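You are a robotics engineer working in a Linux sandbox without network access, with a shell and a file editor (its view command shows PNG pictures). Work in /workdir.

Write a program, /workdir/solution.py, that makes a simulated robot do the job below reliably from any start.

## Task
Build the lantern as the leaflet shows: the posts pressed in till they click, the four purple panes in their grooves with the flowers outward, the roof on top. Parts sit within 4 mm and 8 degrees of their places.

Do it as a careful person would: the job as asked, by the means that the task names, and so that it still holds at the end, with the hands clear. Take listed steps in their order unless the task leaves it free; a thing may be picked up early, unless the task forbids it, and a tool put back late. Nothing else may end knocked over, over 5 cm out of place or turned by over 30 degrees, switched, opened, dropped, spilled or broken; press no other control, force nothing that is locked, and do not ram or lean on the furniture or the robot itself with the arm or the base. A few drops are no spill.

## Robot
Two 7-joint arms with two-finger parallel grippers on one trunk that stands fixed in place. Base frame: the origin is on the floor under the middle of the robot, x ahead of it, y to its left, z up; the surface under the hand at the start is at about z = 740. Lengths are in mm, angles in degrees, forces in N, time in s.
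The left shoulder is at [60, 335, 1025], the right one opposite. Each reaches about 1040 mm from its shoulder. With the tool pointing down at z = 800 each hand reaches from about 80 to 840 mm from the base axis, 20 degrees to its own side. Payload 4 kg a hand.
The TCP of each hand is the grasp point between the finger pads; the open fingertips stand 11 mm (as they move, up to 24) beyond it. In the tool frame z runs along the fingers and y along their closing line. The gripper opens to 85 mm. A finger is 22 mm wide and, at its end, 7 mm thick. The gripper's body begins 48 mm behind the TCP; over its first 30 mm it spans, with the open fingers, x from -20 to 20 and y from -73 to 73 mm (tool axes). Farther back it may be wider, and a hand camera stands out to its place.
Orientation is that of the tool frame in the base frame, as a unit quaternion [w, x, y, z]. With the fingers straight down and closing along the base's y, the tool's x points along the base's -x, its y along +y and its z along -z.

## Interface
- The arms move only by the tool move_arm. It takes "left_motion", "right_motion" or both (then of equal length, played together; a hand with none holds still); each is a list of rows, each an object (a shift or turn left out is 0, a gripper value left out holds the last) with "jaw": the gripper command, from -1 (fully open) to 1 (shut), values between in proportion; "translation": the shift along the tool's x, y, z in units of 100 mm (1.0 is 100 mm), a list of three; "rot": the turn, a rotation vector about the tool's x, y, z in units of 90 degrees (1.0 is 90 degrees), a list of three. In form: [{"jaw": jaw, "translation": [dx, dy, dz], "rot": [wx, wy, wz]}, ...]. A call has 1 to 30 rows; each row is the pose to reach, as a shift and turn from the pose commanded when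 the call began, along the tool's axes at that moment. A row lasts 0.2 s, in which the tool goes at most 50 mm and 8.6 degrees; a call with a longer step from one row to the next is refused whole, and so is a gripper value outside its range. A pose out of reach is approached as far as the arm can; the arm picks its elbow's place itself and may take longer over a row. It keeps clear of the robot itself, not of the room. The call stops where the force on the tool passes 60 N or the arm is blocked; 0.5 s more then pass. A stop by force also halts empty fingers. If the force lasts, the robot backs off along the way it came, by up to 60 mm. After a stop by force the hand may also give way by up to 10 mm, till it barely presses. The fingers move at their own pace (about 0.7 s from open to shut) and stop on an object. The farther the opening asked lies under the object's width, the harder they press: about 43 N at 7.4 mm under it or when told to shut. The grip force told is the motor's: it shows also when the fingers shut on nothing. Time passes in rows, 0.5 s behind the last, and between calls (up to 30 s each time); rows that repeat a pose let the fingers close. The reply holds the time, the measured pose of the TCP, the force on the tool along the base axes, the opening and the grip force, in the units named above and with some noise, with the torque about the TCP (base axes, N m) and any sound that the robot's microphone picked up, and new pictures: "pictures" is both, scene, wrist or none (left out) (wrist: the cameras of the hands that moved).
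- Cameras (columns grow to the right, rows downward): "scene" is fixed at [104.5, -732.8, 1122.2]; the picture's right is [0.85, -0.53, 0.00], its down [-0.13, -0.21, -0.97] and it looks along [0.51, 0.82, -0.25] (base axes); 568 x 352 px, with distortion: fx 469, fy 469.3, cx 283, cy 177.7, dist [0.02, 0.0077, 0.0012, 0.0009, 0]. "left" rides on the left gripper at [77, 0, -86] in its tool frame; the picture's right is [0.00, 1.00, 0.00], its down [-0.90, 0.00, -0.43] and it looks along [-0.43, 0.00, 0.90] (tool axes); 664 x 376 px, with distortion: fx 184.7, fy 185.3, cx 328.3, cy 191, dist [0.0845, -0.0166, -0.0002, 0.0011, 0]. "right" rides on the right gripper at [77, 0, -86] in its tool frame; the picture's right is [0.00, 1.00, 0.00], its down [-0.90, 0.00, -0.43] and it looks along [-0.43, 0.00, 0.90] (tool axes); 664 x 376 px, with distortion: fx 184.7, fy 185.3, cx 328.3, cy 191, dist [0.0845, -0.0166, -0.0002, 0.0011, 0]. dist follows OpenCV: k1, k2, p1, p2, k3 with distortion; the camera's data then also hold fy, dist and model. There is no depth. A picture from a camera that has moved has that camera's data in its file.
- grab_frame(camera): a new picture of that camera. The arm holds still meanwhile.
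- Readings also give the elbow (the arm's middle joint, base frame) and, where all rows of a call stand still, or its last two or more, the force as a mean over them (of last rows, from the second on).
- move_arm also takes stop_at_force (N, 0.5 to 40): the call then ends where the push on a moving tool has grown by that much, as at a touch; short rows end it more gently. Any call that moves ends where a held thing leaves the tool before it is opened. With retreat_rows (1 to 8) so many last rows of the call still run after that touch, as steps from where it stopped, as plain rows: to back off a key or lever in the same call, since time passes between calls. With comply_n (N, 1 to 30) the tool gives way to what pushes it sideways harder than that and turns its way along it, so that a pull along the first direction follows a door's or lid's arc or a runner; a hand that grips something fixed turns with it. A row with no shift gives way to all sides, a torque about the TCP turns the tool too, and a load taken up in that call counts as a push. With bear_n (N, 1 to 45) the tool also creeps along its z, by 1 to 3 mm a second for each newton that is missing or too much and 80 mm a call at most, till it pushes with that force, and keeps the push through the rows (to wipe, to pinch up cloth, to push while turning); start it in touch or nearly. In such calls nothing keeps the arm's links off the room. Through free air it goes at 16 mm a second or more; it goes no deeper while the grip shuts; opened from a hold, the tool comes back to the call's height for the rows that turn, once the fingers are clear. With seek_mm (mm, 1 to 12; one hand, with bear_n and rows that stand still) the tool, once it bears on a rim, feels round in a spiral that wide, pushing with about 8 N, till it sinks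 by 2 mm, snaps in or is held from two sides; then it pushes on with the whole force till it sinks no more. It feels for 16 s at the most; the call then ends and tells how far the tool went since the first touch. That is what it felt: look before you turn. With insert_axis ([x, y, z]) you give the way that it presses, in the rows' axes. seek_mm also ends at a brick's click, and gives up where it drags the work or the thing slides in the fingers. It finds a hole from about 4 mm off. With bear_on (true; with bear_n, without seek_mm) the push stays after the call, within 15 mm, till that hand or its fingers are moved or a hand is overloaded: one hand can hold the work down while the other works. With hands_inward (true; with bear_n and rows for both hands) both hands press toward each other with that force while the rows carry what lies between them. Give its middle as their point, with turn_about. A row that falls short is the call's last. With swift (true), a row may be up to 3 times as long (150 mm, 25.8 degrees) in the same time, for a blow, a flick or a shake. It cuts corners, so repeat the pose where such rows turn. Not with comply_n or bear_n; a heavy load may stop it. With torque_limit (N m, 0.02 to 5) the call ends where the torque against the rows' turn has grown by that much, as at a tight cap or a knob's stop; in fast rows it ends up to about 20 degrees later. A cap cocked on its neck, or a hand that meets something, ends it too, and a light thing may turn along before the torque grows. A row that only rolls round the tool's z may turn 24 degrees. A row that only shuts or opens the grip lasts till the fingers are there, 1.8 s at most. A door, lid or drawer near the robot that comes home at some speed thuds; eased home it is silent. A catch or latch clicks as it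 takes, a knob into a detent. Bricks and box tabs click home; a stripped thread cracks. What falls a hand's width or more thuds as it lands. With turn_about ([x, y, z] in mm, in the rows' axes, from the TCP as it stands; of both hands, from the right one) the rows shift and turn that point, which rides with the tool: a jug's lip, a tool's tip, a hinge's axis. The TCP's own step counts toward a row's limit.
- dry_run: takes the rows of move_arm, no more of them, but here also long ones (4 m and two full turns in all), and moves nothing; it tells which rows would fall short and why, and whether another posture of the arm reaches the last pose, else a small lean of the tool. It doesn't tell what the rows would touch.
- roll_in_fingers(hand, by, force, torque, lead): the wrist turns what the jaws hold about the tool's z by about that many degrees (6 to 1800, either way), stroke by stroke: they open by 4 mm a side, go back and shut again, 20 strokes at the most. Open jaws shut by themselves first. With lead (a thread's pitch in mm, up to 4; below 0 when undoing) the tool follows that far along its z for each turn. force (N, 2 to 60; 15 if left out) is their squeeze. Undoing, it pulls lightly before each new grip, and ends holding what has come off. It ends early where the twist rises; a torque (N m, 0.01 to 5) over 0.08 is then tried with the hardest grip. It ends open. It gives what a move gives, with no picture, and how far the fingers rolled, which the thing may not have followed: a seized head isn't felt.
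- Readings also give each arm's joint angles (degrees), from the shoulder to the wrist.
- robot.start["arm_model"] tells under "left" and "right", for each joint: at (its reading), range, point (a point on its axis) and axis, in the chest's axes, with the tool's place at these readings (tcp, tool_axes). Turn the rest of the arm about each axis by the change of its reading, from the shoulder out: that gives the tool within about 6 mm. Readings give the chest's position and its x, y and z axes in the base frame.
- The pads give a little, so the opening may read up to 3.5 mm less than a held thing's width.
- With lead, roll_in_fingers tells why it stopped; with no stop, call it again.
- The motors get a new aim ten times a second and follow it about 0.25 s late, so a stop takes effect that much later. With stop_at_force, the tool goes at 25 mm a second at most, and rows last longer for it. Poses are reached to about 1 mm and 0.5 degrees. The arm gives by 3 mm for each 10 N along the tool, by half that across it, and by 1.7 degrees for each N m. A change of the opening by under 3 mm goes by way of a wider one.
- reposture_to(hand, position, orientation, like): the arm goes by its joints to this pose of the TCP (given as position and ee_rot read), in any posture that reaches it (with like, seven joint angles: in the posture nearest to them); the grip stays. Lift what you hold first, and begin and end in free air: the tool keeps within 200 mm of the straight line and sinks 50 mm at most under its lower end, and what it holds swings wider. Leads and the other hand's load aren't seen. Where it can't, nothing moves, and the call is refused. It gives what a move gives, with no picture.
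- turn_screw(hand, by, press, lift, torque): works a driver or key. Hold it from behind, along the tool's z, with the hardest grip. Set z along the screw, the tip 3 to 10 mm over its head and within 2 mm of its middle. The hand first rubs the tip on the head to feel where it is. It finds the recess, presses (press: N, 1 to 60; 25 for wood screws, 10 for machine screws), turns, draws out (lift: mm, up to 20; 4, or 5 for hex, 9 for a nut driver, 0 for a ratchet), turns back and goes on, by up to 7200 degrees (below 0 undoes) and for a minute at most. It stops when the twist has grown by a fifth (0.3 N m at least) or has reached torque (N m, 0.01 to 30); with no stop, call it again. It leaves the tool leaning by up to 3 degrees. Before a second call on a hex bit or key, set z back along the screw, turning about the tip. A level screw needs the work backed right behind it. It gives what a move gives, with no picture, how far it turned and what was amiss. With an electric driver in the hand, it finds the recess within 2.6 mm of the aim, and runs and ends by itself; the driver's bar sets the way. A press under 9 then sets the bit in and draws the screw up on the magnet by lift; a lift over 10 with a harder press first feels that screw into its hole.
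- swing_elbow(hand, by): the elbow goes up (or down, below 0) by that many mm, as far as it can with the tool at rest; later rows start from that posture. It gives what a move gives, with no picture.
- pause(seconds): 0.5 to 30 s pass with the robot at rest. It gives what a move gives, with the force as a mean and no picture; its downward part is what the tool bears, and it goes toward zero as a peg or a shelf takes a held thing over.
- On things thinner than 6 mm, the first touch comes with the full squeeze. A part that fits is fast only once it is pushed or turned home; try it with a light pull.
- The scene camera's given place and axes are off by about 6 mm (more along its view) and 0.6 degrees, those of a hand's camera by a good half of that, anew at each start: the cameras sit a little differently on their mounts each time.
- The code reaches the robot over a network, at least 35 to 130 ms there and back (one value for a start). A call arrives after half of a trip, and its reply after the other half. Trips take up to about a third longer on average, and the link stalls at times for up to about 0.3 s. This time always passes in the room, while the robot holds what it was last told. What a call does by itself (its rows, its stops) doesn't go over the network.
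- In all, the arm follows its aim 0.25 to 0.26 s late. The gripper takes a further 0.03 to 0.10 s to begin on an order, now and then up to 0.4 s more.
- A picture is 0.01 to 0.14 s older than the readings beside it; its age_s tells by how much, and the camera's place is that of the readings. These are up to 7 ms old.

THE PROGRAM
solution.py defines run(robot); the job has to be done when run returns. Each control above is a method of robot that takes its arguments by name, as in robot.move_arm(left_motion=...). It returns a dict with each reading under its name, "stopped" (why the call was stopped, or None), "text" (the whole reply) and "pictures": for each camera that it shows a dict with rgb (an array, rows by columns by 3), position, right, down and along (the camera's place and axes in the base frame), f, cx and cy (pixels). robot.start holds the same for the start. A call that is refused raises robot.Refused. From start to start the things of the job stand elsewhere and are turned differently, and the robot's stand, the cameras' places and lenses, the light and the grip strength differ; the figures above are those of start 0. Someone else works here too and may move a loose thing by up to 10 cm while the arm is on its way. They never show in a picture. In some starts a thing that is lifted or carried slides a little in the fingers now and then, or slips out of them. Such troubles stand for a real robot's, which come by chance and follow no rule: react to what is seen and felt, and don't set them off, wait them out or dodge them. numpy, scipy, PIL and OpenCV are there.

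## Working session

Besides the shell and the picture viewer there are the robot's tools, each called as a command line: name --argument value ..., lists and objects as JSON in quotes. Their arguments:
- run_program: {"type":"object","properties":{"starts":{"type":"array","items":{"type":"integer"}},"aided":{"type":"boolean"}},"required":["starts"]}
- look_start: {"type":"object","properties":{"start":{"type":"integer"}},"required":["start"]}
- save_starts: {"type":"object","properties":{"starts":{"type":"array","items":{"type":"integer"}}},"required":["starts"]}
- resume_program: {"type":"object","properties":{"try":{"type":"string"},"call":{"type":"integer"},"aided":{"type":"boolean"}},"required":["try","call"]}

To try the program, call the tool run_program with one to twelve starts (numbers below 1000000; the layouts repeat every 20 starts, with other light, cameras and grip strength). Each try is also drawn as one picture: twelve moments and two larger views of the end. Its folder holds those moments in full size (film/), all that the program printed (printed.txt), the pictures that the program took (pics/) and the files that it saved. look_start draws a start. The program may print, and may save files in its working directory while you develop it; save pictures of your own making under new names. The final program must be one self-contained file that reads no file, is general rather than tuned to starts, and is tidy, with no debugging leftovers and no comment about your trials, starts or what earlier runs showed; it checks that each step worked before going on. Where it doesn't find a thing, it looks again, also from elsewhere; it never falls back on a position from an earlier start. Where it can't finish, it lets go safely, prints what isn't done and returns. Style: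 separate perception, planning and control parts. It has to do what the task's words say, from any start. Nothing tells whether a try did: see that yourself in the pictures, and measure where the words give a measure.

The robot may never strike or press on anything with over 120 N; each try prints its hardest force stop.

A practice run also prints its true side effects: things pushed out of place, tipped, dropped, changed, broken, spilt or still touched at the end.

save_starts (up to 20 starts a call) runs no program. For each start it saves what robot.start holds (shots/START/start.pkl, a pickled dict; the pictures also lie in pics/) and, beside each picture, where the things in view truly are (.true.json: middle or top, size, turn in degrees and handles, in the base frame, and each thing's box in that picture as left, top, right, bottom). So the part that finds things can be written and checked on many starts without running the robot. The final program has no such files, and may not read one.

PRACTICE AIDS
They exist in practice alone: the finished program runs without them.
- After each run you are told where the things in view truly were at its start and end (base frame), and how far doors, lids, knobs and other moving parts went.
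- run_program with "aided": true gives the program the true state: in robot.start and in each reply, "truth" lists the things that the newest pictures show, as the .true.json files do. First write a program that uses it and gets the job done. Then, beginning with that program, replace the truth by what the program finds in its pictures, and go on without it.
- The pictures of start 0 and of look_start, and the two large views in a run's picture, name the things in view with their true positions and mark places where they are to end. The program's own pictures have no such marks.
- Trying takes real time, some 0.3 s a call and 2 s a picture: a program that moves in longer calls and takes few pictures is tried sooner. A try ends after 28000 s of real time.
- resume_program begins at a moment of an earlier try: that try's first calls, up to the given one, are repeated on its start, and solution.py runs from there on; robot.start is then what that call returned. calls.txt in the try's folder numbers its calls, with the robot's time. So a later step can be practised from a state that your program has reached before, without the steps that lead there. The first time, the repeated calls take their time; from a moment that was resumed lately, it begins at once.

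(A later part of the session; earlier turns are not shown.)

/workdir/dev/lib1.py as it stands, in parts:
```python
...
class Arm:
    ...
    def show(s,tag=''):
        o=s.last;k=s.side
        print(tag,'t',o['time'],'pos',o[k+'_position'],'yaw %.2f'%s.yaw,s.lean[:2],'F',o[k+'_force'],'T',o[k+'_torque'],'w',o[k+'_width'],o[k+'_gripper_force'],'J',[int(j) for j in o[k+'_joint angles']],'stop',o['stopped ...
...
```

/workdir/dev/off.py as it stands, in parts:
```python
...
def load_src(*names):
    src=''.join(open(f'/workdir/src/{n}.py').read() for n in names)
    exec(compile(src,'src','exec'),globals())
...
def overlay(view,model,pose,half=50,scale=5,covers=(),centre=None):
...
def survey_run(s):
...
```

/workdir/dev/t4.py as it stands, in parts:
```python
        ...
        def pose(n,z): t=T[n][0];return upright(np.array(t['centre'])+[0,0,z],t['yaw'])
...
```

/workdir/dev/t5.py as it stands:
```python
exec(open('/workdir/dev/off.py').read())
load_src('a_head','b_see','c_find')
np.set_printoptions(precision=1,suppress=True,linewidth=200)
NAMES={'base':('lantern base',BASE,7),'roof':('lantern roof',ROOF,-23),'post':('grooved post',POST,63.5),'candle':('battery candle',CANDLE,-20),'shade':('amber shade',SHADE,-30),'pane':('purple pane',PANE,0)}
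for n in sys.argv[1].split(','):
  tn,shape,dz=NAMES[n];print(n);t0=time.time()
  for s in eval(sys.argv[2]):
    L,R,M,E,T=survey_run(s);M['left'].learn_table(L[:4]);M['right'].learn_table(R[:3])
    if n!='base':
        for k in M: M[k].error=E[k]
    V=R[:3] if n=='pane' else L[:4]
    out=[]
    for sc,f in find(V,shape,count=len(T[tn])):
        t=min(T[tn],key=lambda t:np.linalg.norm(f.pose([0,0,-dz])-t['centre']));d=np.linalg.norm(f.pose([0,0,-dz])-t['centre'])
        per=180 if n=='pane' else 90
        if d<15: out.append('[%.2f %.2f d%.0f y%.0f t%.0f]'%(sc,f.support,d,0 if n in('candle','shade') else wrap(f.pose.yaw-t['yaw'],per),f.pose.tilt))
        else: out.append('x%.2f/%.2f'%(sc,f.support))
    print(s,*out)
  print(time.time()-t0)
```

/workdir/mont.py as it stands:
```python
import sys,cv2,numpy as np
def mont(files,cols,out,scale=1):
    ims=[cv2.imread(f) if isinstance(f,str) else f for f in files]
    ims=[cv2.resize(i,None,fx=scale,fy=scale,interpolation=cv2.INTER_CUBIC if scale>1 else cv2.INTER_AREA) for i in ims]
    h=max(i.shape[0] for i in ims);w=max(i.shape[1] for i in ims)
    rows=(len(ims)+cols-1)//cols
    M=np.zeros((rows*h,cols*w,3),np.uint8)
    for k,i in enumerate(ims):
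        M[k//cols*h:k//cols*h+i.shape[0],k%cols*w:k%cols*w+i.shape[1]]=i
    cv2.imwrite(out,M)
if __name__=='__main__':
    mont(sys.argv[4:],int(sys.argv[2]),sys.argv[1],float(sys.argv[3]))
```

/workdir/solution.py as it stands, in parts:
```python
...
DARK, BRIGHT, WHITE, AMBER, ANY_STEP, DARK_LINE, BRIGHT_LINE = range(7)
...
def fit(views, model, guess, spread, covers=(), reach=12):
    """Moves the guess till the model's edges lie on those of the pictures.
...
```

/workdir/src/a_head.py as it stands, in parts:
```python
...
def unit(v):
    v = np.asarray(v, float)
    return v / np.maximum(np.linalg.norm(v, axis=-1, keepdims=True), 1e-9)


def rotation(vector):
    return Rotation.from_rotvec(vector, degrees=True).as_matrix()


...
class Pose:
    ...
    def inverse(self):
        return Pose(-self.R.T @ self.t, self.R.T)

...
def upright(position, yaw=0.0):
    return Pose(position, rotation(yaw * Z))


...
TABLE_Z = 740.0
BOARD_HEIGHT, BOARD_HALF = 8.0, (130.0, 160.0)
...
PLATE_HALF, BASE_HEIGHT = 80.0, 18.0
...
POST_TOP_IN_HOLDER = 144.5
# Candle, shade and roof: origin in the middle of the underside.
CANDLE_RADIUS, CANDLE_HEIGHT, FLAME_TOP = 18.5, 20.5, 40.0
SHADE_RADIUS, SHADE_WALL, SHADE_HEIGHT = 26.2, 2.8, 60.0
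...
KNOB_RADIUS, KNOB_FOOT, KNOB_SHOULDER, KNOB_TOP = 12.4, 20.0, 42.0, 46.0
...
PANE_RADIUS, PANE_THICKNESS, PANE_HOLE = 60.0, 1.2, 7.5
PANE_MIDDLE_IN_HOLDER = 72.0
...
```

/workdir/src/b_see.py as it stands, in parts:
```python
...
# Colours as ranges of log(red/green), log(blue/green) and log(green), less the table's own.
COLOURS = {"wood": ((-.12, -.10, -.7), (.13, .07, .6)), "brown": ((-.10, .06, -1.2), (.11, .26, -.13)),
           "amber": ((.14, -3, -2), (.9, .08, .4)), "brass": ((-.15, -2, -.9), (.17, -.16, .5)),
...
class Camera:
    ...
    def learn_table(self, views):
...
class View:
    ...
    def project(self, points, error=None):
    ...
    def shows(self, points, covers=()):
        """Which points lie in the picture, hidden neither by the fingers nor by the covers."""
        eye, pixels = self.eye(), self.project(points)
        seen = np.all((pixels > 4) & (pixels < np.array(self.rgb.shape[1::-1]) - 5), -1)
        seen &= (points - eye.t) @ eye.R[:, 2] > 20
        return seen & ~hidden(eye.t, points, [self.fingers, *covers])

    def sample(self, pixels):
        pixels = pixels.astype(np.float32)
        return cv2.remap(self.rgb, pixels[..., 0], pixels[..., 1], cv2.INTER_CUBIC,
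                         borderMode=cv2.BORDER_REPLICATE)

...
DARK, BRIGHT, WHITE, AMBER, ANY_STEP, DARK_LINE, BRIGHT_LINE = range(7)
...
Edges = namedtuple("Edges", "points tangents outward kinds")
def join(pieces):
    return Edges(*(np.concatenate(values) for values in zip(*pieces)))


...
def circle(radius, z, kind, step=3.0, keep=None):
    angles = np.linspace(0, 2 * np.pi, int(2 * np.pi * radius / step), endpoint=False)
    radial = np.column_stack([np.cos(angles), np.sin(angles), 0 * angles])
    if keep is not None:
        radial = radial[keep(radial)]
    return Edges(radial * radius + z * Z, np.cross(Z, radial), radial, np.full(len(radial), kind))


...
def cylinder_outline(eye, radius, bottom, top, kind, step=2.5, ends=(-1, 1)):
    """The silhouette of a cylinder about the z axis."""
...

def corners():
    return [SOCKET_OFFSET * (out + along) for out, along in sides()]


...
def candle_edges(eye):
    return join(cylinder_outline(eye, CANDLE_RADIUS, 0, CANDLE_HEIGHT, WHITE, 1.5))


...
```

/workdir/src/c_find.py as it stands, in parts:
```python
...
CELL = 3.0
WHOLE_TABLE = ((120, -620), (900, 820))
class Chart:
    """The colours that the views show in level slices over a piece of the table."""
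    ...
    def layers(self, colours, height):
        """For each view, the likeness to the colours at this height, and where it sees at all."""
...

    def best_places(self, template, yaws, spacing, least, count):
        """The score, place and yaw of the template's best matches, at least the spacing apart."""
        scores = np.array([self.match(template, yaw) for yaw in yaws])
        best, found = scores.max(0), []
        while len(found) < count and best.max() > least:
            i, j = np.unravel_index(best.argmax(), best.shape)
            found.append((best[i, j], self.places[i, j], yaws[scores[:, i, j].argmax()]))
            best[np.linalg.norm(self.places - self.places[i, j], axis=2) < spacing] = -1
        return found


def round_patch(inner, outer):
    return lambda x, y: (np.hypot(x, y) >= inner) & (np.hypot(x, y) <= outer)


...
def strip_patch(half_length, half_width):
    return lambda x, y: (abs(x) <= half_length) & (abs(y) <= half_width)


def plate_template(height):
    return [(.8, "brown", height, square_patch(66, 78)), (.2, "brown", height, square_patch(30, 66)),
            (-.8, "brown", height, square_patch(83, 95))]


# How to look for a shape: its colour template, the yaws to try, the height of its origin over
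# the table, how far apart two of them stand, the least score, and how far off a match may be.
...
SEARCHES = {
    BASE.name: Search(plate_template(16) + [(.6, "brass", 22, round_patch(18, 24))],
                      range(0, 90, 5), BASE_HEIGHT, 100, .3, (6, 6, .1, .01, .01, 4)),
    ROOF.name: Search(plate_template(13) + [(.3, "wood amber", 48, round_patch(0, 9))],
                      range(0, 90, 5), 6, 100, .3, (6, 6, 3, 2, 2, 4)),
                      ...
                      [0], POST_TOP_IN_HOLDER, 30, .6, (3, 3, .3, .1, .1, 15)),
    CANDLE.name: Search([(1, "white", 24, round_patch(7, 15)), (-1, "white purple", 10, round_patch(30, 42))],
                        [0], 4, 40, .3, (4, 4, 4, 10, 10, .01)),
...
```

View /workdir/v/a.png

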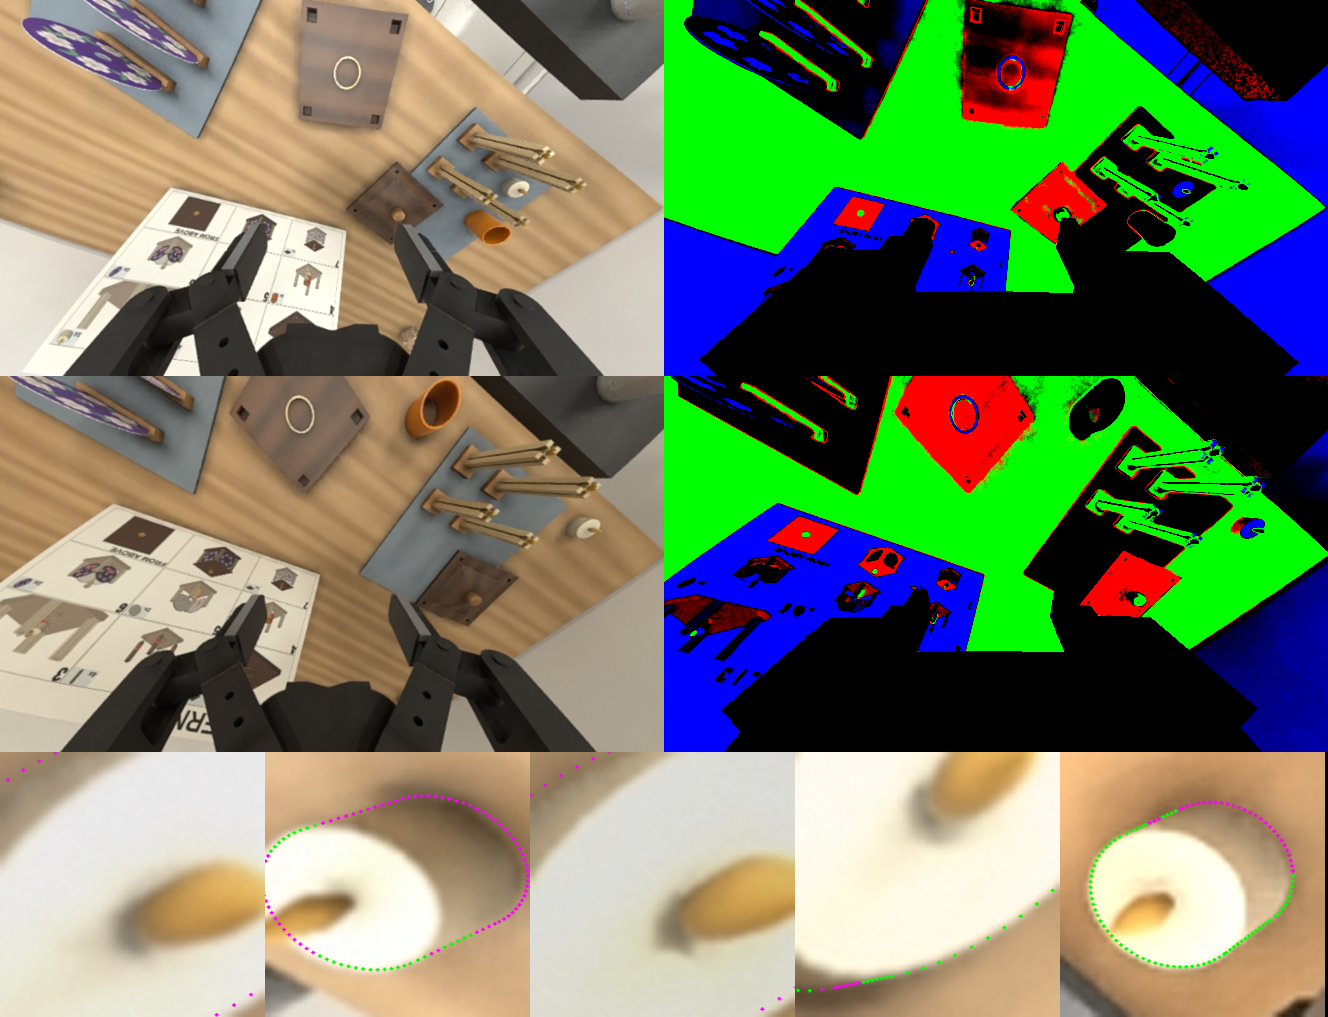

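```bash
cd /workdir; python3 - <<'E'
s=open('src/a_head.py').read()
s=s.replace("CANDLE_RADIUS, CANDLE_HEIGHT, FLAME_TOP = 18.5, 20.5, 40.0","CANDLE_RADIUS, CANDLE_HEIGHT = 18.5, 20.5\nFLAME_RADIUS, FLAME_HALF_HEIGHT, FLAME_TOP = 4.2, 9.0, 40.0")
open('src/a_head.py','w').write(s)
s=open('src/b_see.py').read()
s=s.replace('"brown": ((-.10, .06, -1.2), (.11, .26, -.13))','"brown": ((-.11, .07, -1.3), (.11, .27, .12))')
s=s.replace('''def corners():''','''def ellipsoid_outline(eye, middle, half_axes, kind, count=24):
    """The silhouette of a small ellipsoid."""
    sight = unit((eye - middle) / half_axes)
    first = unit(np.cross(sight, X + .3 * Y))
    angles = np.linspace(0, 2 * np.pi, count, endpoint=False)
    radial = np.outer(np.cos(angles), first) + np.outer(np.sin(angles), np.cross(sight, first))
    return Edges(middle + radial * half_axes, unit(np.cross(sight, radial) * half_axes),
                 unit(radial * half_axes), np.full(count, kind))


def corners():''')
s=s.replace('''    return join(cylinder_outline(eye, CANDLE_RADIUS, 0, CANDLE_HEIGHT, WHITE, 1.5))''','''    pieces = cylinder_outline(eye, CANDLE_RADIUS, 0, CANDLE_HEIGHT, WHITE, 2.0)
    pieces.append(circle(CANDLE_RADIUS, CANDLE_HEIGHT, ANY_STEP, 2.0, lambda radial: radial @ eye > CANDLE_RADIUS))
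    pieces.append(ellipsoid_outline(eye, (FLAME_TOP - FLAME_HALF_HEIGHT) * Z,
                                    np.array([FLAME_RADIUS, FLAME_RADIUS, FLAME_HALF_HEIGHT]), AMBER))
    return join(pieces)''')
open('src/b_see.py','w').write(s)
s=open('src/c_find.py').read()
s=s.replace('''[(.6, "brass", 22, round_patch(18, 24))]''','''[(.3, "brass wood white", 22, round_patch(18, 24)),
                                            (-.8, "wood amber", 48, round_patch(0, 9))]''')
s=s.replace('''[(.3, "wood amber", 48, round_patch(0, 9))]''','''[(.3, "wood amber", 48, round_patch(0, 9)),
                                            (-.3, "brown", 48, round_patch(0, 9))]''')
s=s.replace('''[(1, "white", 24, round_patch(7, 15)), (-1, "white purple", 10, round_patch(30, 42))]''','''[(.7, "white", 24, round_patch(8, 15)), (.3, "wood brass amber", 36, round_patch(0, 3.1)),
                         (-1.5, "white purple", 10, round_patch(32, 46))]''')
open('src/c_find.py','w').write(s)
E
timeout 560 python3 dev/t5.py base,roof,post 'range(20,40)' > /tmp/o1 2>&1 & timeout 560 python3 dev/t5.py candle,pane 'range(20,40)' > /tmp/o2 2>&1; wait; paste <(head -22 /tmp/o1) <(sed -n 23,44p /tmp/o1) <(head -22 /tmp/o2) | expand -t 52; sed -n 45,70p /tmp/o1 | cut -c1-130; sed -n 23,50p /tmp/o2 | cut -c1-150
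```

```text
base                                                roof                                                candle
20 [1.03 0.88 d1 y0 t0] x0.49/0.54 x0.48/0.16       20 [1.08 0.92 d1 y-0 t1] x0.70/0.75 x0.53/0.17      20 [0.81 0.88 d1 y0 t3] x0.40/0.30 x0.39/0.12
21 [0.94 0.59 d3 y0 t0] x0.53/0.59 x0.48/0.31       21 [1.15 0.87 d1 y-0 t0] x0.50/0.12 x0.49/0.17      21 [0.73 0.82 d0 y0 t3] x0.34/0.35 x0.34/0.53
22 [0.75 0.99 d4 y-0 t0] x0.51/0.60 x0.46/0.17      22 [0.97 0.95 d1 y-0 t0] x0.77/0.85 x0.50/0.26      22 [0.71 0.87 d0 y0 t5] x0.54/0.27 x0.37/0.17
23 [0.75 0.48 d8 y0 t0] x0.39/0.59 x0.36/0.13       23 [0.91 0.99 d1 y0 t1] x0.75/0.73 x0.54/0.20       23 [0.75 0.81 d1 y0 t2] x0.46/0.23 x0.32/0.40
24 [1.00 0.73 d4 y1 t0] x0.42/0.44 x0.40/0.24       24 [0.99 0.95 d1 y-0 t1] x0.66/0.78 x0.53/0.28      24 [0.81 0.86 d0 y0 t4] x0.54/0.47 x0.34/0.37
25 [0.98 0.84 d4 y0 t0] x0.53/0.49 x0.42/0.05       25 [0.99 0.92 d1 y-0 t1] x0.71/0.79 x0.50/0.30      25 [0.78 0.91 d1 y0 t3] x0.40/0.29 x0.38/0.12
26 [0.94 0.73 d5 y1 t0] x0.52/0.57 x0.45/0.40       26 [1.13 0.87 d1 y1 t0] x0.54/0.75 x0.53/0.18       26 [0.74 0.88 d2 y0 t3] x0.46/0.29 x0.32/0.07
27 [0.97 0.50 d4 y0 t0] x0.50/0.57 x0.47/0.20       27 [1.11 1.00 d0 y-0 t0] x0.55/0.59 x0.52/0.12      27 [0.84 0.77 d1 y0 t3] x0.46/0.22 x0.31/0.39
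28 [0.89 0.62 d6 y-1 t0] x0.44/0.07 x0.43/0.16      28 [0.96 0.96 d1 y-0 t0] x0.72/0.77 x0.57/0.18      28 [0.76 0.82 d1 y0 t7] x0.36/0.18 x0.33/0.21
29 [0.96 0.53 d1 y-0 t0] x0.52/0.55 x0.49/0.25      29 [1.05 0.97 d1 y-0 t4] x0.52/0.27 x0.52/0.73      29 [0.80 0.73 d1 y0 t4] x0.43/0.23 x0.37/0.35
30 [0.87 0.67 d5 y-0 t0] x0.44/0.43 x0.42/0.13      30 [1.03 0.98 d1 y-0 t0] x0.71/0.78 x0.53/0.23      30 [0.76 0.85 d0 y0 t3] x0.40/0.29 x0.31/0.33
31 [0.97 0.56 d4 y-1 t0] x0.45/0.18 x0.39/0.13      31 [0.96 0.95 d1 y-0 t0] x0.71/0.78 x0.56/0.20      31 [0.79 0.83 d0 y0 t5] x0.30/0.31
32 [0.94 0.66 d6 y0 t0] x0.47/0.25 x0.47/0.42       32 [1.17 0.83 d1 y-0 t1] x0.52/0.63 x0.52/0.16      32 [0.75 0.67 d5 y0 t3] x0.40/0.21 x0.35/0.20
33 [1.02 0.68 d1 y-0 t0] x0.49/0.58 x0.47/0.16      33 [1.07 0.92 d1 y-0 t0] x0.54/0.48 x0.52/0.17      33 [0.65 0.72 d2 y0 t5] x0.31/0.40
34 [0.76 0.73 d6 y-1 t0] x0.48/0.20 x0.47/0.40      34 [1.15 0.87 d1 y-0 t0] x0.52/0.31 x0.50/0.27      34 [0.81 0.70 d2 y0 t0] x0.37/0.35 x0.36/0.27
35 [1.02 0.85 d2 y-0 t0] x0.53/0.60 x0.44/0.17      35 [0.99 0.96 d1 y-0 t0] x0.73/0.68 x0.52/0.19      35 [0.66 0.86 d1 y0 t21] x0.48/0.43 x0.33/0.28
36 [1.02 0.81 d5 y0 t0] x0.53/0.55 x0.47/0.21       36 [1.12 0.89 d1 y0 t5] x0.57/0.56 x0.55/0.26       36 [0.80 0.89 d1 y0 t4] x0.35/0.57 x0.34/0.29
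37 [0.77 0.67 d3 y-1 t0] x0.44/0.27 x0.40/0.50      37 [1.09 0.88 d0 y0 t1] x0.83/0.85 x0.51/0.23       37 [0.78 0.87 d1 y0 t6] x0.40/0.25 x0.35/0.24
38 [0.96 0.63 d6 y-0 t0] x0.44/0.51 x0.43/0.18      38 [1.01 0.98 d1 y1 t0] x0.68/0.75 x0.52/0.18       38 [0.80 0.94 d1 y0 t5] x0.32/0.18 x0.31/0.23
39 [0.95 0.60 d4 y0 t0] x0.50/0.18 x0.48/0.55       39 [1.13 0.93 d1 y0 t1] x0.59/0.72 x0.53/0.15       39 [0.63 0.75 d1 y0 t3] x0.33/0.32 x0.32/0.06
61.832072257995605                                  53.911853075027466                                  35.95796084403992
post
20 [1.20 0.81 d1 y0 t0] [1.16 0.81 d1 y-2 t0] [1.05 0.81 d1 y1 t0] [1.05 0.81 d0 y0 t0] x0.89/0.08 x0.85/0.00 x0.81/0.03 x0.80/0.0
21 [1.21 0.88 d1 y1 t0] [1.16 0.88 d1 y2 t0] [1.03 0.85 d1 y2 t0] [1.03 0.80 d2 y1 t0] x0.83/0.02 x0.80/0.11 x0.80/0.09 x0.80/0.03
22 [1.17 0.93 d1 y1 t0] [1.13 0.85 d0 y1 t0] [1.12 0.94 d1 y1 t0] [1.02 0.89 d0 y2 t0] x0.96/0.06 x0.88/0.34 x0.88/0.09 x0.81/0.41
23 [1.20 0.82 d1 y3 t0] [1.18 0.90 d1 y-1 t0] [1.13 0.76 d1 y-2 t0] [1.06 0.82 d1 y1 t0] x1.01/0.00 x1.00/0.06 x0.98/0.07 x0.98/0.
24 [1.31 0.93 d1 y0 t0] [1.14 0.96 d1 y1 t0] [1.13 0.89 d1 y1 t0] [1.04 0.91 d1 y1 t0] x0.89/0.05 x0.85/0.14 x0.83/0.08 x0.82/0.04
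25 [1.28 0.92 d1 y0 t0] [1.20 0.87 d1 y1 t0] [1.18 0.91 d1 y1 t0] [1.15 0.92 d1 y1 t0] x0.89/0.05 x0.84/0.19 x0.81/0.04 x0.80/0.51
26 [1.28 0.82 d2 y2 t0] [1.22 0.93 d1 y-1 t0] [1.11 0.87 d2 y1 t0] [1.11 0.90 d1 y-1 t0] x0.88/0.09 x0.81/0.07 x0.81/0.14 x0.80/0.
27 [1.20 0.94 d0 y0 t0] [1.15 0.82 d1 y1 t0] [1.12 0.92 d0 y1 t0] [1.03 0.85 d1 y-0 t0] x0.98/0.02 x0.91/0.01 x0.90/0.04 x0.90/0.0
28 [1.25 0.80 d0 y1 t0] [1.22 0.80 d0 y1 t0] [1.18 0.81 d0 y-0 t0] [1.11 0.81 d0 y0 t0] x0.86/0.10 x0.83/0.01 x0.80/0.11 x0.80/0.3
29 [1.25 0.90 d1 y-1 t0] [1.21 0.84 d1 y1 t0] [1.12 0.88 d1 y-1 t0] [1.12 0.87 d1 y1 t0] x1.04/0.08 x1.01/0.03 x0.90/0.01 x0.89/0.
30 [1.27 0.96 d0 y-1 t0] [1.19 0.80 d1 y-1 t0] [1.15 0.84 d0 y-1 t0] [1.15 0.84 d1 y-1 t0] x0.90/0.02 x0.81/0.05 x0.81/0.08 x0.81/
31 [1.22 0.83 d0 y-0 t0] [1.12 0.82 d0 y0 t0] [1.11 0.83 d0 y1 t0] [1.05 0.79 d0 y1 t0] x0.89/0.01 x0.88/0.00 x0.87/0.01 x0.85/0.0
32 [1.19 0.72 d2 y-1 t0] [1.18 0.75 d2 y-0 t0] [1.15 0.76 d2 y2 t0] [1.10 0.75 d2 y3 t0] x0.95/0.04 x0.86/0.06 x0.79/0.07 x0.79/0.
33 [1.16 0.85 d1 y-1 t0] [1.16 0.84 d1 y-3 t0] [1.14 0.83 d2 y-0 t0] [1.13 0.82 d1 y-3 t0] x0.91/0.02 x0.80/0.04 x0.80/0.09 x0.80/
34 [1.21 0.83 d1 y1 t0] [1.16 0.83 d1 y2 t0] [1.14 0.87 d1 y1 t0] [1.12 0.85 d1 y1 t0] x0.96/0.05 x0.86/0.11 x0.79/0.04 x0.79/0.03
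35 [1.22 0.89 d0 y-0 t0] [1.22 0.81 d1 y1 t0] [1.16 0.86 d0 y1 t0] [1.08 0.80 d1 y2 t0] x0.89/0.05 x0.89/0.00 x0.86/0.04 x0.84/0.1
36 [1.25 0.95 d1 y1 t0] [1.18 0.88 d0 y0 t0] [1.14 0.91 d1 y1 t0] [1.07 0.82 d0 y0 t0] x0.98/0.01 x0.91/0.02 x0.90/0.05 x0.89/0.02
37 [1.19 0.84 d0 y3 t0] [1.15 0.86 d1 y4 t0] [1.11 0.84 d0 y3 t0] [1.09 0.93 d1 y1 t0] x0.97/0.02 x0.88/0.05 x0.88/0.04 x0.87/0.07
38 [1.20 0.85 d0 y0 t0] [1.16 0.89 d1 y0 t0] [1.14 0.85 d0 y1 t0] [1.13 0.90 d0 y3 t0] x0.89/0.04 x0.85/0.04 x0.82/0.08 x0.81/0.03
39 [1.23 0.92 d1 y0 t0] [1.15 0.89 d1 y-1 t0] [1.10 0.91 d1 y-0 t0] [0.99 0.80 d1 y-1 t0] x0.89/0.05 x0.85/0.04 x0.80/0.20 x0.80/0
39.9016375541687
pane
20 [0.42 0.69 d1 y1 t0] [0.42 0.77 d1 y0 t1] x0.36/0.30 [0.36 0.77 d1 y0 t1] x0.36/0.34 x0.33/0.31 x0.33/0.23 x0.32/0.24 x0.31/0.31
21 [0.46 0.84 d2 y-1 t0] [0.38 0.84 d2 y-1 t0] x0.38/0.34 [0.32 0.68 d2 y-1 t1] [0.31 0.64 d2 y-1 t1] x0.30/0.13 x0.29/0.27 x0.29/0.13 [0.28 0.38 d5 y
22 [0.43 0.74 d1 y0 t1] x0.38/0.37 [0.36 0.78 d1 y-0 t0] x0.34/0.23 [0.34 0.74 d1 y0 t1] x0.34/0.28 x0.31/0.32 [0.30 0.78 d1 y-0 t0] [0.29 0.79 d1 y-0
23 [0.52 0.77 d1 y-0 t1] x0.46/0.28 [0.43 0.28 d12 y-21 t1] x0.41/0.28 [0.40 0.85 d1 y-0 t0] x0.40/0.22 x0.39/0.26 x0.37/0.31 x0.37/0.30
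24 [0.53 0.81 d1 y0 t0] x0.47/0.37 x0.46/0.36 [0.43 0.81 d1 y0 t0] x0.41/0.33 x0.41/0.34 x0.40/0.43 [0.38 0.77 d2 y0 t0] x0.36/0.35
25 [0.51 0.84 d1 y1 t0] x0.46/0.34 [0.45 0.83 d1 y0 t0] x0.41/0.27 x0.40/0.32 x0.36/0.32 x0.35/0.42 x0.35/0.34 x0.35/0.24
26 [0.51 0.90 d1 y0 t0] [0.41 0.90 d1 y0 t0] x0.41/0.39 [0.40 0.82 d2 y0 t1] x0.35/0.30 [0.34 0.67 d1 y0 t1] [0.32 0.84 d1 y0 t1] [0.31 0.58 d1 y0 t0]
27 [0.51 0.90 d1 y1 t0] [0.44 0.70 d2 y0 t0] [0.42 0.90 d1 y1 t0] [0.40 0.75 d2 y1 t0] [0.38 0.90 d1 y1 t0] x0.36/0.40 [0.35 0.71 d2 y0 t1] x0.35/0.30
28 [0.49 0.86 d1 y0 t0] [0.45 0.79 d2 y0 t1] [0.42 0.37 d15 y15 t2] [0.38 0.86 d1 y0 t0] [0.37 0.79 d2 y0 t1] x0.37/0.26 [0.34 0.79 d2 y0 t1] x0.33/0.
29 [0.48 0.86 d1 y0 t0] [0.40 0.85 d1 y1 t0] [0.40 0.86 d1 y0 t0] [0.39 0.67 d1 y1 t1] [0.35 0.84 d1 y0 t1] [0.32 0.53 d2 y-0 t0] [0.32 0.68 d1 y1 t1]
30 [0.53 0.80 d1 y1 t0] x0.48/0.41 x0.42/0.32 x0.42/0.24 x0.39/0.37 x0.38/0.30 x0.37/0.32 x0.36/0.29 [0.35 0.76 d1 y0 t0]
31 [0.57 0.81 d1 y0 t0] [0.52 0.93 d1 y-0 t0] [0.49 0.81 d1 y0 t0] x0.47/0.24 x0.46/0.31 x0.43/0.35 [0.43 0.93 d1 y-0 t0] [0.42 0.93 d1 y-0 t0] x0.40/
32 [0.53 0.77 d2 y-0 t0] [0.48 0.89 d1 y-0 t0] [0.46 0.41 d7 y-2 t2] [0.43 0.77 d2 y-0 t0] x0.41/0.36 [0.40 0.82 d2 y0 t1] x0.38/0.13 [0.38 0.89 d1 y-
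33 [0.44 0.84 d2 y0 t0] [0.38 0.72 d1 y0 t0] [0.35 0.83 d2 y0 t0] [0.34 0.83 d2 y0 t0] [0.31 0.73 d2 y1 t2] [0.30 0.84 d1 y0 t0] [0.30 0.72 d1 y0 t0] 
34 [0.52 0.90 d1 y-1 t0] [0.48 0.83 d2 y-0 t1] x0.45/0.38 [0.44 0.78 d1 y-1 t0] [0.40 0.78 d1 y-1 t0] [0.40 0.37 d14 y7 t0] [0.37 0.83 d2 y-0 t1] [0.3
35 [0.59 0.81 d1 y-0 t0] [0.58 0.91 d1 y-0 t0] x0.50/0.39 [0.48 0.81 d1 y-0 t0] [0.47 0.91 d1 y-0 t0] [0.45 0.91 d1 y-0 t0] x0.45/0.30 x0.41/0.32 x0.3
36 [0.59 0.93 d1 y0 t0] [0.47 0.75 d1 y0 t0] [0.45 0.93 d1 y0 t0] [0.45 0.41 d12 y9 t0] [0.41 0.78 d1 y1 t1] [0.37 0.75 d1 y0 t0] [0.37 0.75 d1 y0 t0]
37 [0.40 0.70 d1 y-0 t0] x0.36/0.35 x0.35/0.29 x0.32/0.35 [0.32 0.24 d14 y71 t1] [0.31 0.87 d2 y-1 t0] x0.31/0.28 x0.31/0.36 [0.29 0.87 d2 y-1 t0]
38 [0.54 0.91 d1 y0 t0] [0.51 0.82 d0 y1 t0] [0.44 0.91 d1 y0 t0] [0.42 0.91 d1 y0 t0] x0.41/0.40 x0.41/0.28 [0.41 0.82 d0 y1 t0] x0.37/0.27 x0.36/0.3
39 [0.47 0.87 d1 y0 t0] [0.39 0.89 d1 y0 t0] x0.38/0.29 [0.37 0.87 d1 y0 t0] [0.36 0.62 d1 y-0 t1] [0.36 0.86 d1 y0 t1] x0.32/0.34 [0.30 0.63 d1 y-0 t
86.06000447273254
```

```bash
cd /workdir; python3 - <<'E'
s=open('src/c_find.py').read()
a=s.index("# How to look for a shape")
s=s[:a]+'''def chord(height):
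    return strip_patch(np.sqrt((PANE_RADIUS - 2) ** 2 - height ** 2), CELL / 2 + .1)


# How to look for a shape: its colour template, the yaws to try, the height of its origin over
# the table, the least score and support, and how far off a match may be.
Search = namedtuple("Search", "template yaws height score support spread")
KNOB_PATCH = KNOB_TOP + 2, round_patch(0, 9)
SEARCHES = {
    BASE.name: Search(plate_template(16) + [(.3, "brass wood white", 22, round_patch(18, 24)),
                                            (-.8, "wood amber", *KNOB_PATCH)],
                      range(0, 90, 5), BASE_HEIGHT, .58, .35, (6, 6, .1, .01, .01, 4)),
    ROOF.name: Search(plate_template(13) + [(.3, "wood amber", *KNOB_PATCH), (-.3, "brown", *KNOB_PATCH)],
                      range(0, 90, 5), 6, .65, .6, (6, 6, 3, 2, 2, 4)),
    POST.name: Search([(.15, "wood", h, round_patch(0, 6)) for h in (18, 60, 100, 135)]
                      + [(.6, "brass", POST_TOP_IN_HOLDER + 4, round_patch(0, CELL + .1)),
                         (.5, "slate", BOARD_HEIGHT, round_patch(24, 36))],
                      [0], POST_TOP_IN_HOLDER, .7, .6, (3, 3, .3, .1, .1, 15)),
    CANDLE.name: Search([(.7, "white", 24, round_patch(8, 15)),
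                         (.3, "wood brass amber", 36, round_patch(0, CELL + .1)),
                         (-1.5, "white purple", 10, round_patch(32, 46))],
                        [0], 4, .42, .6, (4, 4, 4, 10, 10, .01)),
    SHADE.name: Search([(1 / 3, "amber", h, round_patch(0, 22)) for h in (14, 34, 56)]
                       + [(-.3, "amber", 34, round_patch(45, 55))],
                       [0], 4, .35, .55, (5, 5, 4, 6, 6, .01)),
    PANE.name: Search([(weight, colours, PANE_MIDDLE_IN_HOLDER + h, chord(h)) for h in (-36, -18, 10, 36, 52)
                       for weight, colours in ((.2, "purple red"), (-.1, "wood slate"))]
                      + [(-.4, "purple red", PANE_MIDDLE_IN_HOLDER + 66, chord(30))],
                      range(0, 180, 6), PANE_MIDDLE_IN_HOLDER, .1, .58, (5, 4, .5, .7, .01, 4))}


def around(point, reach):
    return point[:2] - reach, point[:2] + reach


def find_one(views, shape, area, covers):
    search = SEARCHES[shape.name]
    for _, place, yaw in Chart(views, area, covers).best_places(search.template, search.yaws, search.score):
        guess = upright([*place, TABLE_Z + search.height], yaw)
        guess = fit(views, shape.edges, guess, search.spread, covers).pose
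        result = fit(views, shape.edges, guess, np.array(search.spread) / 2, covers, reach=6)
        if result.support > search.support:
            return Part(shape, result.pose)
    return None


def find(views, shape, covers=(), count=1):
    """Up to so many parts of the shape; those of a kind stand on one board."""
    parts, area = [], WHOLE_TABLE
    while len(parts) < count:
        part = find_one(views, shape, area, [*covers, *parts])
        if part is None:
            break
        parts.append(part)
        area = around(parts[0].pose.t, 300)
    return parts


def colour_share(views, points, colours, covers=()):
    """The mean likeness to the colours at those of the points that the views show."""
    values = [v.likeness(v.sample(v.project(points)[None])[0], colours)[v.shows(points, covers)] for v in views]
    values = np.concatenate(values)
    return float(values.mean()) if len(values) > 5 else 0.0


def flower_vote(views, pane, covers=()):
    """Above zero if the pane's y stands out of its purple face, below zero if out of the red one."""
    ring = np.vstack([circle(radius, 0, DARK).points for radius in (14, 55)])
    points, vote = pane(ring @ rotation(90 * X).T), 0.0
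    for view in views:
        facing = unit(view.eye().t - pane.t) @ pane.R[:, 1]
        vote += facing * (colour_share([view], points, "purple", covers) - colour_share([view], points, "red", covers))
    return vote


def bare_table(views, base):
    """A chart and its mask of where the table is bare or under the base."""
    chart = Chart(views, around(base.t, 330))
    likeness, seen = chart.layers("wood", 0)
    bare = np.any((likeness > .5) & (seen > .9), 0)
    local = base.inverse()(np.dstack([chart.places, np.full(bare.shape, base.t[2])]))
    bare |= np.abs(local[..., :2]).max(-1) < PLATE_HALF + 6
    return chart.places, ndimage.binary_closing(bare, iterations=2)
'''
s=s.replace('''    def best_places(self, template, yaws, spacing, least, count):
        """The score, place and yaw of the template's best matches, at least the spacing apart."""''','''    def best_places(self, template, yaws, least, count=8, spacing=18):
        """The score, place and yaw of the template's best matches."""''')
open('src/c_find.py','w').write(s)
s=open('dev/t5.py').read()
a=s.index("    for sc,f in find(");
s=s[:a]+'''    t=T['lantern base'][0];cov=[] if n=='base' else [Part(BASE,upright(np.add(t['centre'],[0,0,7]),t['yaw']))]
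    F=find(V,shape,cov,count=len(T[tn]))
    ds=[min(np.linalg.norm(f.pose([0,0,-dz])-t['centre']) for t in T[tn]) for f in F]
    if n=='pane': ds+=[flower_vote(V,f.pose,[p for p in F if p is not f])*np.sign(-f.pose.R[0,1]) for f in F]
    print(s,'OK' if len(F)==len(T[tn]) and max(ds)<9 else 'BAD',np.array(ds),end=' | ')
  print(time.time()-t0)
'''
open('dev/t5.py','w').write(s)
E
timeout 560 python3 dev/t5.py base,roof,post,candle,shade 'range(20,40)' > /tmp/o1 2>&1 & timeout 560 python3 dev/t5.py pane 'range(20,40)' > /tmp/o2 2>&1; wait; cat /tmp/o1 /tmp/o2
```

```text
base
20 OK [1.4] | 21 OK [2.8] | 22 OK [4.4] | 23 OK [8.2] | 24 OK [4.3] | 25 OK [3.8] | 26 OK [5.1] | 27 OK [3.8] | 28 OK [5.6] | 29 OK [1.2] | 30 OK [5.3] | 31 OK [4.] | 32 OK [6.2] | 33 OK [1.2] | 34 OK [5.7] | 35 OK [1.9] | 36 OK [4.5] | 37 OK [3.3] | 38 OK [5.6] | 39 OK [3.9] | 30.11838674545288
roof
20 OK [0.7] | 21 OK [1.3] | 22 OK [0.9] | 23 OK [1.] | 24 OK [1.3] | 25 OK [0.9] | 26 OK [0.9] | 27 OK [0.5] | 28 OK [0.6] | 29 OK [0.7] | 30 OK [0.7] | 31 OK [0.6] | 32 OK [1.2] | 33 OK [1.] | 34 OK [1.4] | 35 OK [0.8] | 36 OK [0.6] | 37 OK [0.4] | 38 OK [0.7] | 39 OK [0.8] | 27.384403944015503
post
20 OK [1.  0.9 0.6 0.3] | 21 OK [1.  1.  1.6 0.4] | 22 OK [0.9 0.4 0.7 0.4] | 23 OK [1.4 1.2 0.8 1.1] | 24 OK [0.9 0.9 0.7 0.7] | 25 OK [0.7 0.5 0.5 0.5] | 26 OK [1.9 1.3 1.6 0.8] | 27 OK [0.5 0.8 0.4 0.7] | 28 OK [0.2 0.1 0.4 0.4] | 29 OK [0.7 1.2 1.2 0.7] | 30 OK [0.3 0.5 0.5 0.3] | 31 OK [0.1 0.4 0.4 0.5] | 32 OK [2.2 2.3 2.1 1.6] | 33 OK [1.1 1.3 1.3 0.6] | 34 OK [1.2 0.9 0.7 0.9] | 35 OK [0.2 0.7 0.7 0.4] | 36 OK [0.6 0.4 0.8 0.5] | 37 OK [0.4 0.7 0.5 0.7] | 38 OK [0.3 0.2 0.4 0.5] | 39 OK [1.2 0.8 0.7 0.7] | 47.56897020339966
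candle
20 OK [1.3] | 21 OK [0.5] | 22 OK [0.3] | 23 OK [0.7] | 24 OK [0.3] | 25 OK [1.] | 26 OK [2.] | 27 OK [1.3] | 28 OK [1.2] | 29 OK [1.4] | 30 OK [0.4] | 31 OK [0.5] | 32 OK [4.6] | 33 OK [1.8] | 34 OK [2.] | 35 OK [0.6] | 36 OK [0.6] | 37 OK [0.8] | 38 OK [0.7] | 39 OK [1.] | 15.309239387512207
shade
20 OK [4.4] | 21 OK [2.2] | 22 OK [5.4] | 23 OK [2.6] | 24 OK [2.9] | 25 OK [4.] | 26 OK [0.9] | 27 OK [2.5] | 28 OK [3.9] | 29 OK [2.4] | 30 OK [5.4] | 31 OK [1.5] | 32 OK [1.6] | 33 OK [1.1] | 34 OK [1.] | 35 OK [4.1] | 36 OK [1.6] | 37 OK [2.5] | 38 OK [3.2] | 39 OK [1.3] | 11.353224277496338
pane
20 OK [1.  0.7 1.3 1.9 0.6 1.2 0.5 0.8] | 21 OK [1.8 1.5 2.  2.3 0.5 0.6 0.6 0.5] | 22 OK [1.  1.3 1.7 2.1 1.  0.3 0.4 0.7] | 23 OK [0.8 0.7 1.7 1.3 1.6 0.6 1.1 0.8] | 24 OK [0.8 1.3 2.  2.3 1.6 0.6 1.2 0.9] | 25 OK [1.  1.4 2.1 1.  1.2 0.5 0.4 0.8] | 26 OK [1.2 2.2 1.4 1.1 0.5 0.6 0.6 0.7] | 27 OK [0.8 1.7 2.2 1.6 0.5 0.6 1.  0.7] | 28 OK [0.5 1.8 1.2 1.1 1.1 0.6 0.8 0.5] | 29 BAD [1.4 1.5 1.3 0.5 0.5 0.6] | 30 OK [1.1 1.2 1.1 1.6 1.4 0.5 1.  0.7] | 31 OK [0.6 1.  1.5 0.8 1.6 0.6 0.8 1.1] | 32 OK [1.8 1.5 1.7 1.9 0.8 0.5 0.6 0.6] | 33 OK [1.8 0.5 1.8 1.4 0.5 0.5 0.8 0.5] | 34 OK [1.4 1.6 1.2 1.1 0.6 0.6 0.7 0.6] | 35 OK [0.6 1.2 1.6 1.1 1.4 0.7 0.7 1. ] | 36 OK [1.3 1.3 0.8 1.  0.7 0.6 1.  0.7] | 37 OK [0.9 1.8 2.4 1.3 0.6 0.  0.4 0. ] | 38 OK [0.9 0.4 1.3 2.2 0.7 1.3 0.6 0.9] | 39 OK [1.3 0.9 1.4 1.3 0.6 0.6 0.5 0.8] | 139.2416410446167
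```

```bash
cd /workdir; wc -l src/*; cat > dev/t7.py <<'E'
exec(open('/workdir/dev/off.py').read())
load_src('a_head','b_see','c_find')
ims=[]
for s in (20,22,25,30,28,35):
    L,R,M,E,T=survey_run(s);M['left'].learn_table(L[:4])
    for k in M: M[k].error=E[k]
    t=T['amber shade'][0];c=upright(np.add(t['centre'],[0,0,-30]))
    f=find(L[:4],SHADE)[0];print(s,(f.pose.t-c.t).round(1),round(f.pose.tilt,1))
    vs=sorted([v for v in L if v.shows(c([[0,0,60],[0,0,0]])).all()],key=lambda v:np.linalg.norm(v.eye().t-c.t))
    ims+=[overlay(v,shade_edges,c,28,5) for v in (vs[0],vs[-1])]
mont(ims,4,'v/a.png')
E
timeout 300 python3 dev/t7.py
```

```text
  170 src/a_head.py
  410 src/b_see.py
  157 src/c_find.py
   81 src/d_plan.py
  124 src/e_ctl.py
  942 total
20 [ 1.3  2.1 -3.9] 1.0
22 [ 2.6  3.  -4.3] 1.6
25 [-0.8  2.  -3.6] 1.5
30 [ 2.8  1.9 -4.5] 0.7
28 [ 1.8  0.9 -3.7] 2.3
35 [ 1.5 -5.5 -3.2] 11.6
```

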